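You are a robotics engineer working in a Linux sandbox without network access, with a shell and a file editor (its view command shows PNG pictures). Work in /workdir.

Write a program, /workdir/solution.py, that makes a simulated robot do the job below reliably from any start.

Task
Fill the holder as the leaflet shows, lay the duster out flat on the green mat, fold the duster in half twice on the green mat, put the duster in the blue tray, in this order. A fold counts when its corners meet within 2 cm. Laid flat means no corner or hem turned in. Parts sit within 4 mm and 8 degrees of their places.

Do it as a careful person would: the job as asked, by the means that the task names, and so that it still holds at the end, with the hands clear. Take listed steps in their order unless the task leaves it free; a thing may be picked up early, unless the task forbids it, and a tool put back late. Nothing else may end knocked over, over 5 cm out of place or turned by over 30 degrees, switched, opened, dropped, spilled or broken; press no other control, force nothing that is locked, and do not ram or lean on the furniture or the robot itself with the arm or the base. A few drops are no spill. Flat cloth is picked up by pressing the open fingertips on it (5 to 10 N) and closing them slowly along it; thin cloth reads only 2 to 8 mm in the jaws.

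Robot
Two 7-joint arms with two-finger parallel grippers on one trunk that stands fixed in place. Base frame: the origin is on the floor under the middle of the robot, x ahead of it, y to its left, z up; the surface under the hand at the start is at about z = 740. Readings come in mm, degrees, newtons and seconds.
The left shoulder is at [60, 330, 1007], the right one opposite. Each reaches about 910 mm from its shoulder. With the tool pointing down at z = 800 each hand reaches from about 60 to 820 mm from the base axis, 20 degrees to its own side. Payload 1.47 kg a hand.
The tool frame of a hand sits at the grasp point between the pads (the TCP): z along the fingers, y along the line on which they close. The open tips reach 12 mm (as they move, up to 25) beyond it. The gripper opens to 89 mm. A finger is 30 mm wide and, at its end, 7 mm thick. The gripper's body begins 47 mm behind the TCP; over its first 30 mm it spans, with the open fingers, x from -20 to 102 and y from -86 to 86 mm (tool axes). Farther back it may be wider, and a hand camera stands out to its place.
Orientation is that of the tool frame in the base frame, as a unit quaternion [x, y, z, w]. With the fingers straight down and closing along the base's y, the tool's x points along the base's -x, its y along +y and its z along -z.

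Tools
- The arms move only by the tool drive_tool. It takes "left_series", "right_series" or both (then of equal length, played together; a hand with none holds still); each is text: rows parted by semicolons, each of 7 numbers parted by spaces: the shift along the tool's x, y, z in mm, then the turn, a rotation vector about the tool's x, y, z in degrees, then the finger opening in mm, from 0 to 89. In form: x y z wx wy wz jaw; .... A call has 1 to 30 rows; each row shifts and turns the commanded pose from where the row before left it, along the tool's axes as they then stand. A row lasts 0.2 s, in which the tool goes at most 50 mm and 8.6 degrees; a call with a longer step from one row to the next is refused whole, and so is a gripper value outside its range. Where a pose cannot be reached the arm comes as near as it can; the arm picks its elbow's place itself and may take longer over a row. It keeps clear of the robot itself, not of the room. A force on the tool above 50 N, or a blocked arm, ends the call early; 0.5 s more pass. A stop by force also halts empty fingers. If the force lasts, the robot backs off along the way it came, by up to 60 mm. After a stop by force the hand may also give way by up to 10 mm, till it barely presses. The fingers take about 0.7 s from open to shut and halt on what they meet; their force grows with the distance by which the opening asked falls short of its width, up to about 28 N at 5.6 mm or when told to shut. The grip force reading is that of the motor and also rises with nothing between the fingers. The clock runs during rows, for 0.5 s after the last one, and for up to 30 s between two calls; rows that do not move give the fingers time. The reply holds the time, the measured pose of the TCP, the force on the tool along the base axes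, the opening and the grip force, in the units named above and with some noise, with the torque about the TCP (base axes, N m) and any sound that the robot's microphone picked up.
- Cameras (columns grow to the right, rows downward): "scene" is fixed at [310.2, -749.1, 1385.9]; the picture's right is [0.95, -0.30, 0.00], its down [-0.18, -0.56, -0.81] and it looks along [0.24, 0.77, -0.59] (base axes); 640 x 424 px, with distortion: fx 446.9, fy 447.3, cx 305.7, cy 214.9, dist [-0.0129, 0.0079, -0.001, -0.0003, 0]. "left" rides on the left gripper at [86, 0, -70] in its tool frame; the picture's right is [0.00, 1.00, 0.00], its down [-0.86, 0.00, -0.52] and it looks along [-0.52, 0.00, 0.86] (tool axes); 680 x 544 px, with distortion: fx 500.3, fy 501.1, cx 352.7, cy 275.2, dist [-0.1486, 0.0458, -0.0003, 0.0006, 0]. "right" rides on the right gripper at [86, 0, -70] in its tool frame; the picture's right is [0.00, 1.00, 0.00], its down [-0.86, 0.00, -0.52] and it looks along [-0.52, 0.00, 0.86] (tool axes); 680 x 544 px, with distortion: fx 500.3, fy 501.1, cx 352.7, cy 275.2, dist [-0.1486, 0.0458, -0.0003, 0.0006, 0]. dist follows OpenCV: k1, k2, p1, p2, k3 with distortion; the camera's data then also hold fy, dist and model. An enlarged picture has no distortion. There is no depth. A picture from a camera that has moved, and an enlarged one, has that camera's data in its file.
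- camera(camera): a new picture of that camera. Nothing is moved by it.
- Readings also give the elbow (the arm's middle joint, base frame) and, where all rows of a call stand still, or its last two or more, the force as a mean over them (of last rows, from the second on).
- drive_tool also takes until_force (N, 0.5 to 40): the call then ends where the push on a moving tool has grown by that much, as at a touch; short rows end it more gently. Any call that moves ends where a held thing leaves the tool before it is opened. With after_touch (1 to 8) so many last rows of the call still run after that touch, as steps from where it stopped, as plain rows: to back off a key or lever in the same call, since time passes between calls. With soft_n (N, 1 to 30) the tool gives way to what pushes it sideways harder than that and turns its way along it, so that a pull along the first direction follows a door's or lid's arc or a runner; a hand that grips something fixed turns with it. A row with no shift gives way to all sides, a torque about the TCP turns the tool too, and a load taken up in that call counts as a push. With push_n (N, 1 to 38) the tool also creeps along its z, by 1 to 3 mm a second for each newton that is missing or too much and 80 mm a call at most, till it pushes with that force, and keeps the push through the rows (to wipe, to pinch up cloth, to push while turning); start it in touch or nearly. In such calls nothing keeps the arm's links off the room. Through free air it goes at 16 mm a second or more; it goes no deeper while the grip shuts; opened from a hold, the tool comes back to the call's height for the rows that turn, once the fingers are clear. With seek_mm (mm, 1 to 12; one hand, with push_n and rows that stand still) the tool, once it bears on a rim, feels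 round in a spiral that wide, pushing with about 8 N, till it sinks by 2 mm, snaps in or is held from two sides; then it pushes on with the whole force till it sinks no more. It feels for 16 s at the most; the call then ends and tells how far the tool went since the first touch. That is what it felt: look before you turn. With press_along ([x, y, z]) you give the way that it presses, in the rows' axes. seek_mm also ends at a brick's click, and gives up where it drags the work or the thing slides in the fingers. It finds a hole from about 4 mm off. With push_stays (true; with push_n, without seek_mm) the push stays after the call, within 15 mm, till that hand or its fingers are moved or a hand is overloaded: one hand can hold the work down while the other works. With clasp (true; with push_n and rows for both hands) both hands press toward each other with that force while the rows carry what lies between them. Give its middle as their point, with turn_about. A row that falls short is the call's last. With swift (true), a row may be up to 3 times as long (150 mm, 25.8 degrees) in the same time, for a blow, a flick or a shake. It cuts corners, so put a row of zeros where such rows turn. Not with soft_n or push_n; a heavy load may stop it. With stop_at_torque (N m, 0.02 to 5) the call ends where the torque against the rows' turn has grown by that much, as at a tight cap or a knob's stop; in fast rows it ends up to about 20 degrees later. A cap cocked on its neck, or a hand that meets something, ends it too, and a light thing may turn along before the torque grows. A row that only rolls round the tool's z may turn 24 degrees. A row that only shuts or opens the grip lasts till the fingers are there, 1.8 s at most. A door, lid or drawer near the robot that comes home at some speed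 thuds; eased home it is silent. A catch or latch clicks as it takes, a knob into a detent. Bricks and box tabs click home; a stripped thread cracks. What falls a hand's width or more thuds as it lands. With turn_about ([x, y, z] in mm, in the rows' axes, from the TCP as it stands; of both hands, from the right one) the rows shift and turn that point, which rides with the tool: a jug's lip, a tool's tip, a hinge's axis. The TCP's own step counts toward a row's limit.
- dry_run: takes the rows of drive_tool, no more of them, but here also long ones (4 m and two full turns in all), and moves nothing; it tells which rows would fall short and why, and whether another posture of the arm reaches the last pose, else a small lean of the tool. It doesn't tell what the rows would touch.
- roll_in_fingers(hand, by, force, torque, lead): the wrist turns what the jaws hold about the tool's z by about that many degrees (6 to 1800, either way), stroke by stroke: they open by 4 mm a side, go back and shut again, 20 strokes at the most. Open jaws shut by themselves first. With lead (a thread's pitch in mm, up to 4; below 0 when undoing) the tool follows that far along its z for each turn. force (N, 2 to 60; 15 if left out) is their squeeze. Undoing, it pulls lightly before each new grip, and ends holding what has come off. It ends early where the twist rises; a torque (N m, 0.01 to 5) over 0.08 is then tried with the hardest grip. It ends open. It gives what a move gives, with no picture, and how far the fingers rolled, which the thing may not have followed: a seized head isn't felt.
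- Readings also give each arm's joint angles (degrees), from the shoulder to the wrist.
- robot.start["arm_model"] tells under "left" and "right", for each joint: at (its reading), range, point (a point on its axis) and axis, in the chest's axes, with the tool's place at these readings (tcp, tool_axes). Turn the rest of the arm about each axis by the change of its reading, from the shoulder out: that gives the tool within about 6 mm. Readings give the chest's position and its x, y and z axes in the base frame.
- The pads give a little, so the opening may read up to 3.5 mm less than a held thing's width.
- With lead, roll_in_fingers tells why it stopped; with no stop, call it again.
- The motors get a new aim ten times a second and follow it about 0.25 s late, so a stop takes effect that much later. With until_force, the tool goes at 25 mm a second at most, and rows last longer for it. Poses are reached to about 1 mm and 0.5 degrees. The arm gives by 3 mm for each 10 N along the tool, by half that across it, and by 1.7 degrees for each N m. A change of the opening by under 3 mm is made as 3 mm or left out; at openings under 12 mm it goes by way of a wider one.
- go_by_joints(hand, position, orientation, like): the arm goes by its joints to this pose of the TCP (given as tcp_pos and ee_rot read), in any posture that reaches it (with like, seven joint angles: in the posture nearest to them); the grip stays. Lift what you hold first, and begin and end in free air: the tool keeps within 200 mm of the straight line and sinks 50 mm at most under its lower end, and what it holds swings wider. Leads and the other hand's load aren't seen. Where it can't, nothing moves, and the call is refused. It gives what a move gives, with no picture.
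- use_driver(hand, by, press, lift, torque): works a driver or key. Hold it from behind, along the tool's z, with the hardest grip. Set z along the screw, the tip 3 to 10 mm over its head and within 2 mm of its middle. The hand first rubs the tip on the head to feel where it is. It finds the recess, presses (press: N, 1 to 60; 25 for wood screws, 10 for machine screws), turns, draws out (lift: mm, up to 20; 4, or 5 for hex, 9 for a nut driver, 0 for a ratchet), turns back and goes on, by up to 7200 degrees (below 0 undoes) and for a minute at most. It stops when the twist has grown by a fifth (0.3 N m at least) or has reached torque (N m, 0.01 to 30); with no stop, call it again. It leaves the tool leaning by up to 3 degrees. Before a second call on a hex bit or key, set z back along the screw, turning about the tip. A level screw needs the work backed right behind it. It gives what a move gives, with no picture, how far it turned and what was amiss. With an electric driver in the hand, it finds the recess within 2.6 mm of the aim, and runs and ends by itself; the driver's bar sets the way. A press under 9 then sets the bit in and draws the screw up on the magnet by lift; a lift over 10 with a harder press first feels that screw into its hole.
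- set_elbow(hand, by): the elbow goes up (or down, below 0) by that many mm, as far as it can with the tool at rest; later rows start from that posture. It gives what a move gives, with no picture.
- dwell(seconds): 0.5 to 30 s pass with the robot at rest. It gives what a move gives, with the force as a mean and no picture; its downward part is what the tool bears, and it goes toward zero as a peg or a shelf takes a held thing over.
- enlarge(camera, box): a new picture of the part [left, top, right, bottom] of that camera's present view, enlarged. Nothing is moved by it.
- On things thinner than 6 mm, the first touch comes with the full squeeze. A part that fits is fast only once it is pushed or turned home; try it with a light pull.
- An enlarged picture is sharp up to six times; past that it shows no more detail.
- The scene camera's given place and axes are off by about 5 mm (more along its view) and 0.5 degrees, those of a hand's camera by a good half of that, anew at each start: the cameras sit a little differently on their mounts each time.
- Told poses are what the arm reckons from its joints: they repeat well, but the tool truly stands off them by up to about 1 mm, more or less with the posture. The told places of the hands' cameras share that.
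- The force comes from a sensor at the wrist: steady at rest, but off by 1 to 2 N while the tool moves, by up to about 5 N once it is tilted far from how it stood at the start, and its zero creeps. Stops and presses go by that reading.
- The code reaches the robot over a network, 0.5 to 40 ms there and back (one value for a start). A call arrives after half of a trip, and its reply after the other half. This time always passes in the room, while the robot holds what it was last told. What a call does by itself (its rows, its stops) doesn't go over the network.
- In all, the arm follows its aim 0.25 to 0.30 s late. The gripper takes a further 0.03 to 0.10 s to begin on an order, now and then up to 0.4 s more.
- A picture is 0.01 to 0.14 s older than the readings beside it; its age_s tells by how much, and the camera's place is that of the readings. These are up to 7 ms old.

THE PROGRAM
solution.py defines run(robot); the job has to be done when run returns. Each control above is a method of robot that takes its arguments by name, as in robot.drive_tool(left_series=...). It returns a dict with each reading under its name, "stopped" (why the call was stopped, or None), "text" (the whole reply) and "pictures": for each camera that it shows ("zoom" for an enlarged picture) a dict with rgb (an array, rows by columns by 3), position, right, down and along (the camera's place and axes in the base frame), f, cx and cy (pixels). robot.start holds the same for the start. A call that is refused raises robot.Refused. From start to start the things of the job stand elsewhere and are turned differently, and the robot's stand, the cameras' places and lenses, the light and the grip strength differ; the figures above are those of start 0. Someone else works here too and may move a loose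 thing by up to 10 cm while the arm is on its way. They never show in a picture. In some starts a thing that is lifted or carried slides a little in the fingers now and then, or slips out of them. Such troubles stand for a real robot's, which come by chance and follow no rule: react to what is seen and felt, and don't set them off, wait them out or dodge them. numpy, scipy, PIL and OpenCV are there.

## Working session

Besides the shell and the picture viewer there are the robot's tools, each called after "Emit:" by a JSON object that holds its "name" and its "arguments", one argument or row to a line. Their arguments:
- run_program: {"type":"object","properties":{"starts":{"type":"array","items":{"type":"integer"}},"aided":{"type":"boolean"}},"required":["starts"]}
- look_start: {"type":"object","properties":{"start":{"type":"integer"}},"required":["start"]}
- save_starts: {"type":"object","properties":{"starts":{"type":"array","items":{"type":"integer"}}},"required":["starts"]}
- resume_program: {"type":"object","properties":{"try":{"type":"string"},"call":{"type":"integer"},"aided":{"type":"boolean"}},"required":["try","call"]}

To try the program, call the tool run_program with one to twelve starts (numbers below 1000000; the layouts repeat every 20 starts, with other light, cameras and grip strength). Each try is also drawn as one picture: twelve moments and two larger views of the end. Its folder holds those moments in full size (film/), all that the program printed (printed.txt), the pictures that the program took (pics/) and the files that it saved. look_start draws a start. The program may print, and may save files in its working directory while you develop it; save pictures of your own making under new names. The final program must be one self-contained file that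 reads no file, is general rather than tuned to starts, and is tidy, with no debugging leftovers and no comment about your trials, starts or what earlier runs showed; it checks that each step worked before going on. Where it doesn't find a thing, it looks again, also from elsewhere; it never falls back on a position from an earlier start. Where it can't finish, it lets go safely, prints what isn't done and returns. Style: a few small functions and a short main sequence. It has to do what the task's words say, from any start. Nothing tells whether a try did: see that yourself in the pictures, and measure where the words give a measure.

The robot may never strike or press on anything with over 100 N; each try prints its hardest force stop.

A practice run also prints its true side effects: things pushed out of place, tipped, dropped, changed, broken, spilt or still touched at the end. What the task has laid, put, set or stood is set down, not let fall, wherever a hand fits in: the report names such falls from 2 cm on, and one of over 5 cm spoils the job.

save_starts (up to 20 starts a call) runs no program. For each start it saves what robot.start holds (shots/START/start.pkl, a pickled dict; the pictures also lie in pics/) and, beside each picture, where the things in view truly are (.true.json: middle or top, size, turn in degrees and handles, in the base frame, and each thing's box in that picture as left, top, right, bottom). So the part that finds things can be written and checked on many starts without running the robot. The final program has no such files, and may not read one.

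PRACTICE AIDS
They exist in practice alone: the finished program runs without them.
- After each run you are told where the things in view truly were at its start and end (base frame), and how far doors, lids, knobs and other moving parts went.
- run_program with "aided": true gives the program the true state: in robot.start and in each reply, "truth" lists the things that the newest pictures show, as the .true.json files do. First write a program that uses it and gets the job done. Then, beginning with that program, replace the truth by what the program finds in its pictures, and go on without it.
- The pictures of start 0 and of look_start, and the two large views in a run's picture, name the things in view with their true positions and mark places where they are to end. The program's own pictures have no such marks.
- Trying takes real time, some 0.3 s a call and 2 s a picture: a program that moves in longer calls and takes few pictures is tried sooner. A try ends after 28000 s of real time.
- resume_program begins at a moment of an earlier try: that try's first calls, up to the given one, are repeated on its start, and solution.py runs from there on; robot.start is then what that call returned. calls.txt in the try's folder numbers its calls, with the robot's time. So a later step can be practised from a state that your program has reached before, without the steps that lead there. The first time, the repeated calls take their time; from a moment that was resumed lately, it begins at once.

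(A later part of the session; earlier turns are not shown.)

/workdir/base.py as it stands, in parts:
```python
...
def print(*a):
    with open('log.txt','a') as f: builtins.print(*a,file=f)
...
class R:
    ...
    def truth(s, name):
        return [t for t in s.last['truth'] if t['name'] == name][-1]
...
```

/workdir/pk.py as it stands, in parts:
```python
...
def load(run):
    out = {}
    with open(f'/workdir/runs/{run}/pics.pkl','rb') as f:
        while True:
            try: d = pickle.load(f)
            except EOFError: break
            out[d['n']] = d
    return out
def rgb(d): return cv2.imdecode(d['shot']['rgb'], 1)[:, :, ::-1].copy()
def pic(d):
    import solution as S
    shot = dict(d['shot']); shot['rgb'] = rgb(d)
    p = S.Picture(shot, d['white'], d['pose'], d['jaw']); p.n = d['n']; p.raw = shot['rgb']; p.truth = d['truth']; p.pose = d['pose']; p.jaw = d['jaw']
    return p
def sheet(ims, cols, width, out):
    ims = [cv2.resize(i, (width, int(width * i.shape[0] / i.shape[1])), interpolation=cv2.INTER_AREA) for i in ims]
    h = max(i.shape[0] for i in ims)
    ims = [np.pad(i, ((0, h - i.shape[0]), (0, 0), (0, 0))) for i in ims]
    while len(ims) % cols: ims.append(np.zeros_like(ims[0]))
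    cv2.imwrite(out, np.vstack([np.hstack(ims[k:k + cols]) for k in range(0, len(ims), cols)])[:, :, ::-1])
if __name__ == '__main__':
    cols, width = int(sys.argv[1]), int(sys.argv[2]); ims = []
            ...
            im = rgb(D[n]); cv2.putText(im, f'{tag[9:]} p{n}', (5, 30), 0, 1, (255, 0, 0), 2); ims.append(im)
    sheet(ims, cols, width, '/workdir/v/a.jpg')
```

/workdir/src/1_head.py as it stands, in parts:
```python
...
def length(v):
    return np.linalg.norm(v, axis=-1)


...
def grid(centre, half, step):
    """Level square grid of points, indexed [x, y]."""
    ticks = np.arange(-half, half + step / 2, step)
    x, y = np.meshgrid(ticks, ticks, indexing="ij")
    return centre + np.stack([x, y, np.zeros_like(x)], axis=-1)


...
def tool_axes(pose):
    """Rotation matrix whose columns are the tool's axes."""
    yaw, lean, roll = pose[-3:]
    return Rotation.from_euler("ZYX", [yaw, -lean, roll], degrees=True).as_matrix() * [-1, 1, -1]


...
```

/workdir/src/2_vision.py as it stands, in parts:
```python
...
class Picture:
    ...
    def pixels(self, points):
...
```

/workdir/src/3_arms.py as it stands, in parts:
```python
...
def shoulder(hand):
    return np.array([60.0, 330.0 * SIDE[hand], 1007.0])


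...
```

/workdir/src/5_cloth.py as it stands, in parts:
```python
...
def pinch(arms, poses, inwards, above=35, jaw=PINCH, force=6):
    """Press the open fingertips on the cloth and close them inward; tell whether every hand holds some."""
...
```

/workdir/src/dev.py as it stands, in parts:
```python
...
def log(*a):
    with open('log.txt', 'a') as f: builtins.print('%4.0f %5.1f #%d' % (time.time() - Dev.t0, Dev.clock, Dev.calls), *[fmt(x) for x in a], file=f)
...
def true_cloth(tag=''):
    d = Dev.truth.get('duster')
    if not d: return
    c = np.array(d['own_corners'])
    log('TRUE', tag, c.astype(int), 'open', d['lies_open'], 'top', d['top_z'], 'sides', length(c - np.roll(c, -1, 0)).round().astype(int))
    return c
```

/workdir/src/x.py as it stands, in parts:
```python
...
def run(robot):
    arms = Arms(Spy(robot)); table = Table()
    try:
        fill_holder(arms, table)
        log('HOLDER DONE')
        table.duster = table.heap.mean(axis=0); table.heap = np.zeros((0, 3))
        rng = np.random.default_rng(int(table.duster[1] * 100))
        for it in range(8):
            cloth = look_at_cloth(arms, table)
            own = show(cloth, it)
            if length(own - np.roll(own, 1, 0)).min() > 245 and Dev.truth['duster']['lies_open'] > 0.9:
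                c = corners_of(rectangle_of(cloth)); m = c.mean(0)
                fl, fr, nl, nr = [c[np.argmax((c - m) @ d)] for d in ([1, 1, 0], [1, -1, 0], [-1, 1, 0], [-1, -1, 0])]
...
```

```bash
cd /workdir; cat > sm.sh <<'E'
#!/bin/bash
for d in /workdir/runs/$1_start*; do echo; echo == ${d##*start} $(grep "HOLDER DONE" $d/log.txt) pokes $(awk '/HOLDER DONE/ {exit} /press_along/' $d/log.txt | wc -l); awk '/HOLDER DONE/ {s=1; next} s' $d/log.txt | grep -E "ACT|TAUT|TRUE|STOP|NOTE|Error|Unfin|pinch.*False" | sed -E 's/^ *[0-9]* *[0-9.]* #[0-9]* *//; s/pinch.*->/pinch/; s/TRUE ([0-9a-z]*) .*open ([0-9.]*) top ([0-9]*).*/T\1 \2 \3/; s/ACT (spread [0-9.]*) .*/\1/' | cut -c1-100 | tr '\n' '|'; done; echo
E
chmod +x sm.sh; ./sm.sh 008; cat > ov.py <<'E'
import pk, cv2, sys, numpy as np, solution as S, glob
def top(p, half=230, z=746, c=None):
    own = np.array(p.truth['duster']['own_corners']); c = np.array([*p.truth['duster']['centre'][:2], z]) if c is None else c
    px = p.pixels(S.grid(c, half, half / 200)[::-1, ::-1]).astype(np.float32)
    im = cv2.remap(p.raw, px[..., 0], px[..., 1], cv2.INTER_LINEAR)
    for i, q in enumerate(own): cv2.putText(im, str(i), (int(200 - (q[1] - c[1]) * 200 / half) - 6, int(200 - (q[0] - c[0]) * 200 / half) + 6), 0, 0.6, (255, 0, 0), 2)
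    return im
def views(run):
    D = pk.load(run); t0 = [float(l.split()[1]) for l in open(f'/workdir/runs/{run}/log.txt') if 'HOLDER DONE' in l] or [0]
    return [d for d in D.values() if d['clock'] > t0[0] and d['pose'][2] > 1000]
if __name__ == '__main__':
    ims = []; cols, width, lo = int(sys.argv[1]), int(sys.argv[2]), int(sys.argv[3])
    for run in sorted(r.split('/')[-1] for a in sys.argv[4:] for r in glob.glob(f'/workdir/runs/{a}*')):
        for d in views(run)[lo:]:
            im = top(pk.pic(d)); cv2.putText(im, f"{run[9:]} p{d['n']}", (5, 25), 0, 0.9, (255, 255, 255), 2); ims.append(im)
    pk.sheet(ims, cols, width, '/workdir/v/a.jpg')
E
python3 ov.py 8 240 1 008
```

```text
== 42 233 198.7 #129 HOLDER DONE pokes 9
T0 0.23 800|spread 0.49|TAUT 266.60 2.60 2.00|T1 0.39 787|spread 0.50|TAUT 254.26 3.60 2.30|T2 0.52 794|spread 0.84|TAUT 248.53 2.60 2.60|T3 0.57 784|spread 1.00|TAUT 255.70 1.70 5.60|T4 0.96 756|spread 0.68|TAUT 245.12 2.60 2.30|T5 0.93 756|ACT fold {tip:30 sweep:25}|Theld 0.49 765|Tf1 0.50 771|ACT fold2|NOTE left : the arm is stretched; short by 8.0 mm and 1.0 degrees)|Theld 0.27 841|NOTE left : the arm is stretched; short by 14.0 mm and 0.0 degrees)|NOTE left : the arm is stretched; short by 23.0 mm and 0.0 degrees)|Tf2 0.29 787|
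== 44 147 124.4 #76 HOLDER DONE pokes 1
T0 0.23 794|spread 0.41|TAUT 162.19 8.10 2.90|T1 0.60 778|spread 0.68|TAUT 237.27 2.30 2.30|T2 0.94 764|spread 0.70|TAUT 243.50 2.90 2.30|T3 0.90 764|spread 0.64|TAUT 242.90 2.30 2.30|T4 0.95 759|ACT fold {tip:30 sweep:0}|Theld 0.50 771|NOTE left : joint 1, 5 at its end (1 is at the shoulder); short by 24.0 mm and 1|Tf1 0.50 759|ACT fold2|NOTE left : joint 1, 5 at its end (1 is at the shoulder); short by 2.0 mm and 5.|NOTE left : joint 1, 5 at its end (1 is at the shoulder); short by 4.0 mm and 3.|pinch False|NOTE left : joint 1, 5 at its end (1 is at the shoulder); short by 15.0 mm and 0|NOTE left : joint 1, 5 at its end (1 is at the shoulder); short by 8.0 mm and 3.|NOTE left : joint 1, 5 at its end (1 is at the shoulder); short by 11.0 mm and 3|Tf2 0.50 759|
== 45 164 135.0 #85 HOLDER DONE pokes 4
T0 0.26 786|spread 0.46|TAUT 273.92 4.10 2.40|T1 0.47 771|spread 0.63|TAUT 227.97 3.60 2.40|T2 0.76 773|spread 0.95|TAUT 249.30 2.40 1.50|T3 0.94 762|ACT fold {tip:30 sweep:0}|pinch False|Tf1 0.94 758|ACT fold2|NOTE left : the arm is stretched; short by 4.0 mm and 1.0 degrees)|Theld 0.52 840|NOTE left : the arm is stretched; short by 14.0 mm and 0.0 degrees)|NOTE left : the arm is stretched; short by 33.0 mm and 0.0 degrees)|NOTE left : the arm is stretched; short by 34.0 mm and 0.0 degrees)|Tf2 0.52 790|
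== 56 145 117.6 #75 HOLDER DONE pokes 0
T0 0.23 800|ACT drag|T1 0.31 782|spread 0.43|TAUT 368.01 2.50 3.60|T2 0.49 765|spread 0.45|TAUT 314.64 2.50 2.50|T3 0.47 763|spread 0.45|TAUT 311.17 3.20 2.50|T4 0.47 763|spread 0.45|TAUT 310.20 3.60 3.20|T5 0.44 765|spread 0.67|TAUT 242.77 1.50 3.20|T6 0.89 761|spread 0.93|TAUT 244.03 2.10 2.10|T7 0.96 762|ACT fold {tip:0 sweep:0}|Theld 0.48 765|Tf1 0.49 760|ACT fold2|Theld 0.29 791|Tf2 0.31 783|
== 57 163 135.5 #87 HOLDER DONE pokes 3
T0 0.24 787|spread 0.61|TAUT 315.47 2.80 9.20|T1 0.48 771|spread 0.68|TAUT 238.61 2.80 2.00|T2 0.91 763|spread 0.90|TAUT 227.01 1.20 2.00|T3 0.97 756|ACT fold {tip:30 sweep:0}|Theld 0.48 763|Tf1 0.49 759|ACT fold2|NOTE left : the arm is stretched; short by 17.0 mm and 2.0 degrees)|Theld 0.32 817|NOTE left : the arm is stretched; short by 7.0 mm and 0.0 degrees)|NOTE left : the arm is stretched; short by 35.0 mm and 0.0 degrees)|NOTE left : the arm is stretched; short by 32.0 mm and 0.0 degrees)|Tf2 0.32 778|
== 58 177 148.6 #95 HOLDER DONE pokes 5
T0 0.25 790|spread 0.59|TAUT 359.54 2.80 10.00|T1 0.45 765|spread 0.69|STOP stopped in row 2 (right hand): the held thing left the tool; the commanded pose is now the meas|pinch False|T2 0.46 766|spread 0.72|TAUT 247.33 9.20 1.20|T3 0.97 755|ACT fold {tip:30 sweep:0}|Theld 0.51 763|NOTE right: joint 1, 5 at its end (1 is at the shoulder); short by 13.0 mm and 1|Tf1 0.51 762|ACT fold2|NOTE right: joint 1, 5 at its end (1 is at the shoulder); short by 14.0 mm and 5|NOTE left : joint 1 at its end (1 is at the shoulder); short by 4.0 mm and 0.0 d|Theld 0.46 852|NOTE left : joint 1 at its end (1 is at the shoulder); short by 7.0 mm and 0.0 d|NOTE right: joint 1, 5 at its end (1 is at the shoulder); short by 8.0 mm and 1.|Tf2 0.50 766|
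```

View /workdir/v/a.jpg

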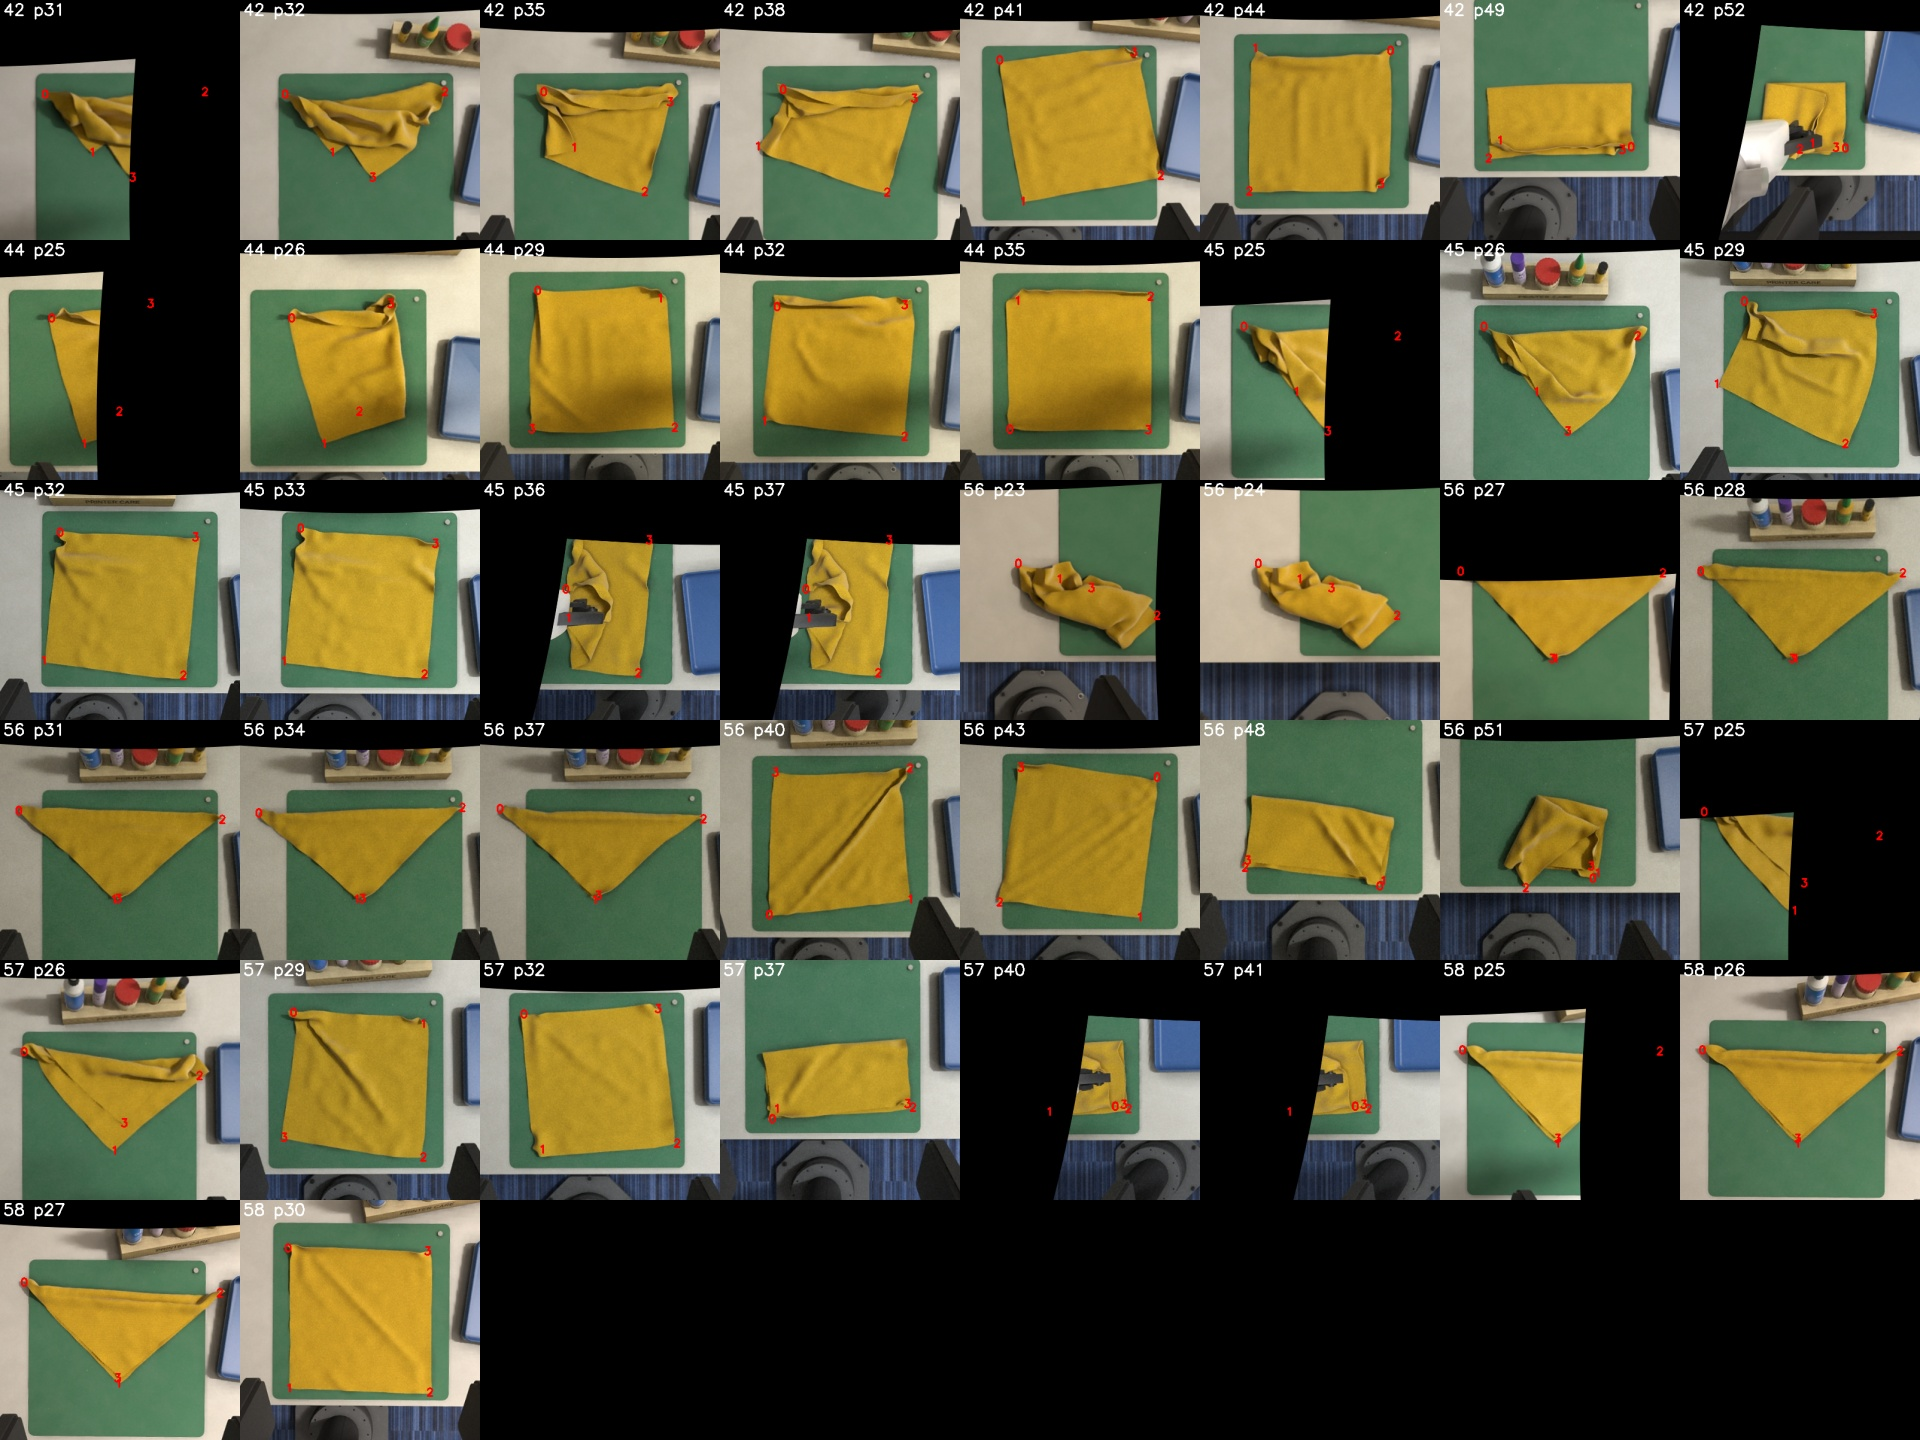

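```bash
cd /workdir; awk '/HOLDER DONE/ {s=1; next} s' runs/008_start44/log.txt | grep "mv l" | sed -E 's/F \[[^]]*\] w [0-9.]*//; s/\.[0-9]//g' | cut -c10-100 | awk 'NR%2==0' | tail -32; python3 - <<'E'
import pk, cv2
ims=[]
for s,ns in ((44,(33,34,36,37,38,39)),(57,(30,31,33,34,35,36)),(56,(44,45,46,47,49,50))):
    D=pk.load(f'008_start{s}')
    for n in ns:
        im=pk.rgb(D[n])[170:544,160:540].copy(); cv2.putText(im,f"{s} p{n} {D[n]['hand']}",(5,25),0,0.8,(255,255,255),2); ims.append(im)
pk.sheet(ims,6,320,'v/a.jpg')
E
```

```text
#89   mv l [272,134,1053,-64,0,-19]  q [2,-31,20,129,24,96,132]
#92   mv l [558,131,774,-65,-0,-0]  q [3,30,20,112,-15,40,147]
#94   mv l [334,377,1103,179,-31,-0]  q [10,-69,-14,151,-15,66,4]
#98   mv l [561,137,806,-166,-0,0]  q [2,26,21,112,-14,44,44]
#100   mv l [561,135,767,-166,0,0]  q [3,31,19,112,-15,39,45] push_n
#102   mv l [561,133,780,-166,0,-0]  q [3,30,20,112,-15,41,45]
#106   mv l [264,161,1054,-90,-0,0]  q [2,-48,24,138,18,88,108]
#108   mv l [265,170,1054,-90,-0,0]  q [2,-49,23,138,17,89,107]
#111   mv l [559,169,774,-89,0,-0]  q [-8,30,26,115,-20,40,122]
#113   mv l [339,28,1105,-179,-31,-0]  q [15,-35,34,129,-4,59,50]
#116   mv l [565,162,767,177,-0,0]  q [6,29,13,114,-10,38,23] until_force
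#118   mv l [566,153,769,177,-0,0]  q [7,29,13,113,-11,38,24] push_n
#122   mv l [564,152,910,177,0,0]  q [5,16,16,107,-5,58,21]
#124   mv l [264,173,1055,-90,-0,-0]  q [4,-48,21,138,16,88,108] until_force
#127   mv l [561,171,777,-89,0,0]  q [-4,28,22,115,-17,39,119]
#129   mv l [579,171,845,-89,0,0]  q [-5,24,24,109,-12,50,115]
#132   mv l [350,183,804,-96,0,-0]  q [-6,-10,34,157,12,32,102]
#134   mv l [352,182,767,-96,-0,0]  q [-8,-1,36,158,1,22,109] push_n
#136   mv l [363,182,781,-96,0,0]  q [-8,-2,35,156,4,26,107]
#140   mv l [264,165,1055,-90,-0,0]  q [2,-49,24,138,18,88,107]
#142   mv l [264,172,1055,-90,-0,0]  q [2,-50,23,138,17,89,107]
#145   mv l [558,173,774,-89,0,0]  q [-8,29,26,116,-20,39,121]
#147   mv l [328,53,1106,180,-30,-0]  q [17,-40,31,133,-2,60,46]
#150   mv l [576,182,768,-89,0,-0]  q [-9,32,26,112,-22,40,121] until_force
#152   mv l [562,182,767,-89,0,0]  q [-9,30,27,116,-21,38,122] push_n
#156   mv l [324,181,775,-89,-0,30]  q [147,40,-75,165,113,9,56]
#160   mv l [324,181,844,-89,0,30]  q [176,16,-118,155,142,-20,3]
#163   mv l [326,179,898,-91,-0,29]  q [176,24,-135,147,174,-28,-44]
#165   mv l [334,179,884,-93,-0,28]  q [174,21,-133,147,173,-25,-46] push_n
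#167   mv l [358,177,898,-93,-0,28]  q [171,17,-133,142,171,-27,-48]
#169   mv l [360,175,953,-93,-1,28]  q [176,21,-141,136,175,-37,-55]
#172   mv l [356,166,965,-98,-4,26]  q [176,19,-141,132,175,-41,-60]
```

View /workdir/v/a.jpg

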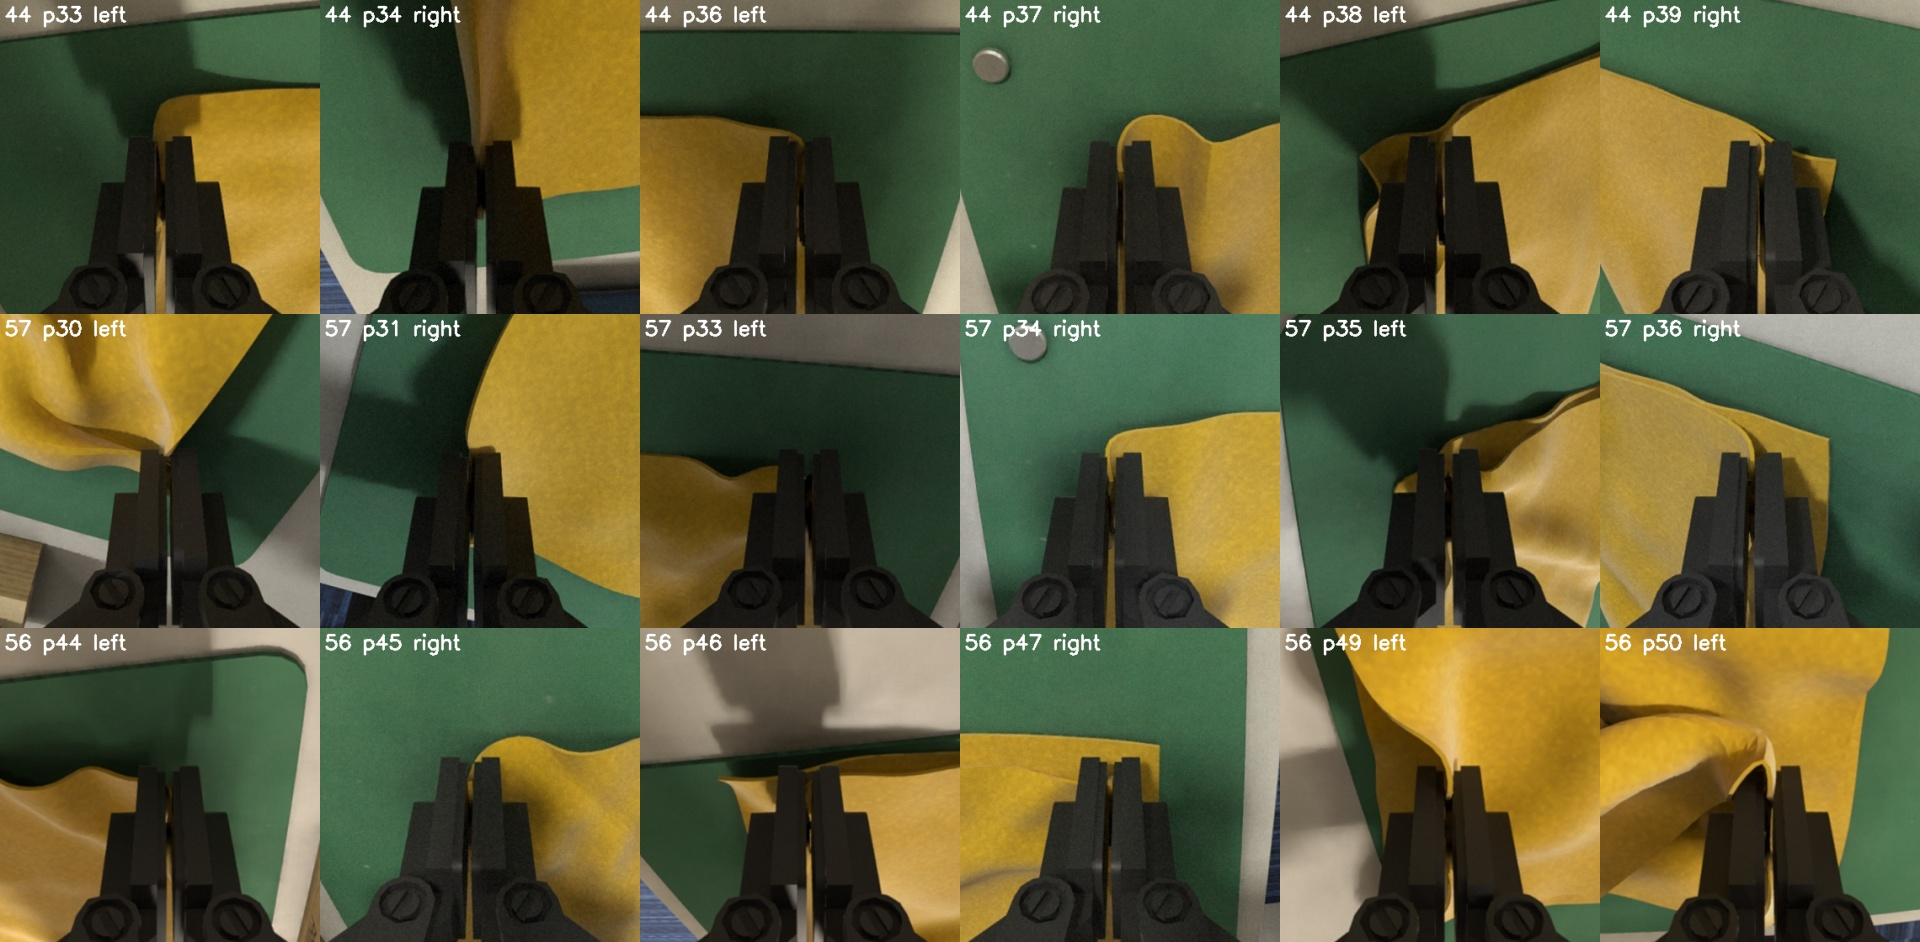

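```bash
cd /workdir; python3 - <<'E'
import pickle, re, glob, numpy as np, solution as S
st=pickle.load(open('shots/0/start.pkl','rb'))
print(st['arm_model']['left'])
rows=[]
for f in glob.glob('runs/00[678]*/log.txt'):
    for l in open(f):
        m=re.search(r'mv ([lr]) (\[.*?\]).* q (\[.*?\])',l)
        if m:
            h='left' if m[1]=='l' else 'right'; p=np.array(eval(m[2])); q=eval(m[3])
            a=S.tool_axes(p)[:,2]; sp=p[:3]-247*a-S.shoulder(h); s=np.hypot(sp@a, S.length(np.cross(sp,a))-76)
            rows.append((round(s),h,p.round().astype(int).tolist(),q))
rows.sort(); last=-99
for r in rows:
    if r[0]>last+9 and r[0]<300: print(r); last=r[0]
E
```

```text
{'at': [105.49, -33.23, -85.85, 104.96, -33.78, 79.66, -152.7], 'range': [[-175.0, 175.0], [-116.0, 118.0], [-175.0, 175.0], [-3.0, 181.0], [-175.0, 175.0], [-95.0, 178.0], [-175.0, 175.0]], 'point': [[60.0, 330.0, 0.0], [60.0, 330.0, 0.0], [102.9, 484.7, 245.1], [152.5, 467.7, 247.2], [482.1, 346.6, 249.8], [482.1, 346.6, 249.8], [549.9, 311.8, 152.9]], 'axis': [[0.0, 0.0, -1.0], [0.9637, -0.2671, 0.0], [-0.1464, -0.5281, -0.8365], [0.2926, 0.7846, -0.5466], [-0.8752, 0.4501, 0.1775], [0.4574, 0.8892, 0.0007], [-0.0021, 0.0003, 1.0]], 'slides': [False, False, False, False, False, False, False], 'tcp': [550.2, 311.7, 3.1], 'tool_axes': [[-1.0, -0.0014, -0.0021], [-0.0014, 1.0, -0.0003], [0.0021, -0.0003, -1.0]]}
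(98, 'right', [345, -273, 844, 90, 12, -30], [37, -26, -14, 165, 136, -11, -22])
(108, 'left', [304, 269, 925, 168, -31, 0], [57, -106, -43, 181, -65, 83, 44])
(133, 'right', [351, -220, 844, 90, 0, -30], [175, 15, -130, 156, 141, -16, -8])
(154, 'right', [343, -204, 935, -160, -31, 0], [18, -58, 10, 177, 11, 30, -1])
(164, 'right', [378, -289, 937, -170, -31, 0], [10, -53, -4, 175, -4, 27, -1])
(174, 'right', [363, -196, 936, -150, -31, 0], [12, -49, 15, 172, 31, 28, -28])
(185, 'right', [270, -55, 937, -130, -31, 0], [-114, 45, 162, 170, -31, 25, 25])
(205, 'right', [350, -100, 935, -140, -31, 0], [36, -36, 3, 167, 6, 18, -6])
(217, 'right', [280, -120, 935, 170, -31, 0], [29, -49, 33, 165, -6, 45, 69])
(230, 'left', [335, 41, 936, 130, -31, 0], [30, -30, 21, 161, 33, 19, -28])
(240, 'left', [424, 141, 936, 150, -31, 0], [24, -26, 4, 160, 10, 14, -10])
(251, 'left', [351, 183, 768, -96, 0, 0], [-8, -1, 36, 158, 2, 23, 108])
(262, 'left', [363, 182, 781, -97, 0, 0], [-8, -2, 35, 156, 4, 26, 107])
(273, 'right', [368, -478, 1046, 180, -31, 0], [-152, 74, 137, 150, -46, 65, 9])
(283, 'right', [454, -139, 806, -150, -20, 0], [0, 5, 24, 152, -2, 4, -3])
(293, 'right', [406, -478, 1045, 180, -31, 0], [-149, 64, 134, 147, -44, 57, 9])
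```

```bash
cd /workdir; python3 - <<'E'
import pk, ov, cv2, numpy as np
ims=[]
for s,n in ((42,41),(42,44),(44,35),(56,43),(57,32),(58,30),(42,49),(56,48)):
    p=pk.pic(pk.load(f'008_start{s}')[n]); d=p.truth['duster']; c=np.array([*d['centre'][:2],746])
    import solution as S
    px = p.pixels(S.grid(c, 165, 165/240)[::-1, ::-1]).astype(np.float32)
    im = cv2.remap(p.raw, px[..., 0], px[..., 1], cv2.INTER_CUBIC); cv2.putText(im,f"{s} p{n} {d['lies_open']}",(150,250),0,0.8,(255,255,255),2); ims.append(im)
    o=np.array(d['own_corners']); print(s,n,d['own_corners'], d['top_z'], S.length(o-np.roll(o,1,0)).round())
pk.sheet(ims,4,480,'v/a.jpg')
E
grep -h "TRUE held\|TRUE f1" runs/008_start{42,44,56,57,58}/log.txt | cut -c1-150
```

```text
42 41 [[634.0, -14.0, 743.0], [363.0, -59.0, 744.0], [412.0, -324.0, 744.0], [649.0, -272.0, 756.0]] 756.0 [259. 275. 269. 243.]
42 44 [[630.0, -282.0, 750.0], [634.0, -22.0, 743.0], [360.0, -11.0, 743.0], [373.0, -264.0, 756.0]] 756.0 [258. 260. 274. 254.]
44 35 [[315.0, 189.0, 748.0], [562.0, 174.0, 759.0], [570.0, -81.0, 756.0], [314.0, -77.0, 743.0]] 759.0 [266. 248. 255. 256.]
56 43 [[669.0, -176.0, 751.0], [400.0, -142.0, 743.0], [429.0, 127.0, 748.0], [688.0, 86.0, 762.0]] 762.0 [263. 271. 271. 263.]
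57 32 [[672.0, 98.0, 749.0], [412.0, 62.0, 743.0], [424.0, -197.0, 743.0], [682.0, -160.0, 755.0]] 756.0 [258. 263. 259. 261.]
58 30 [[618.0, 40.0, 755.0], [349.0, 38.0, 743.0], [341.0, -232.0, 743.0], [613.0, -227.0, 744.0]] 755.0 [267. 269. 270. 272.]
42 49 [[373.0, -283.0, 765.0], [385.0, -31.0, 771.0], [351.0, -10.0, 743.0], [367.0, -266.0, 751.0]] 771.0 [ 23. 252.  49. 257.]
56 48 [[393.0, -134.0, 747.0], [403.0, -141.0, 743.0], [429.0, 125.0, 751.0], [442.0, 121.0, 752.0]] 760.0 [260.  13. 267.  14.]
 728 403.3 #229 TRUE held [[380,-282,756],[405,-39,747],[362,-10,743],[370,-261,749]] open 0.49 top 765.00 sides [244,52,251,24]
 741 412.3 #233 TRUE f1 [[373,-283,765],[385,-31,771],[351,-10,743],[367,-266,751]] open 0.50 top 771.00 sides [252,49,257,23]
 781 425.4 #241 TRUE held [[372,-281,764],[387,-212,827],[394,-160,834],[368,-265,751]] open 0.27 top 841.00 sides [95,53,136,21]
 489 285.9 #158 TRUE held [[315,192,748],[326,176,771],[332,-82,763],[320,-76,743]] open 0.50 top 771.00 sides [30,258,24,268]
 499 290.5 #162 TRUE f1 [[313,192,746],[313,181,752],[326,-83,745],[317,-76,743]] open 0.50 top 759.00 sides [13,264,12,268]
 783 394.3 #205 TRUE held [[417,-144,762],[403,-140,743],[429,125,751],[454,119,764]] open 0.48 top 765.00 sides [24,266,29,266]
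 799 402.5 #209 TRUE f1 [[393,-134,747],[403,-141,743],[429,125,751],[442,121,752]] open 0.49 top 760.00 sides [13,267,14,260]
 847 417.9 #217 TRUE held [[393,-133,747],[403,-142,743],[377,-2,743],[420,-101,758]] open 0.29 top 791.00 sides [14,142,109,43]
 459 273.5 #154 TRUE held [[417,78,759],[423,64,743],[425,-197,743],[440,-184,758]] open 0.48 top 763.00 sides [22,261,25,263]
 471 281.2 #158 TRUE f1 [[404,73,757],[423,64,743],[425,-197,743],[433,-187,750]] open 0.49 top 759.00 sides [25,261,15,262]
 511 295.7 #166 TRUE held [[424,-144,810],[419,-43,755],[425,-195,743],[433,-186,750]] open 0.32 top 817.00 sides [115,153,14,74]
 428 281.1 #153 TRUE held [[362,40,761],[354,40,743],[341,-232,743],[376,-212,758]] open 0.51 top 763.00 sides [20,272,43,252]
 441 286.7 #157 TRUE f1 [[355,39,748],[354,40,743],[340,-232,743],[365,-219,762]] open 0.51 top 762.00 sides [5,272,34,259]
 472 303.2 #166 TRUE held [[362,-61,852],[357,40,743],[340,-232,743],[365,-219,762]] open 0.46 top 852.00 sides [149,273,34,182]
```

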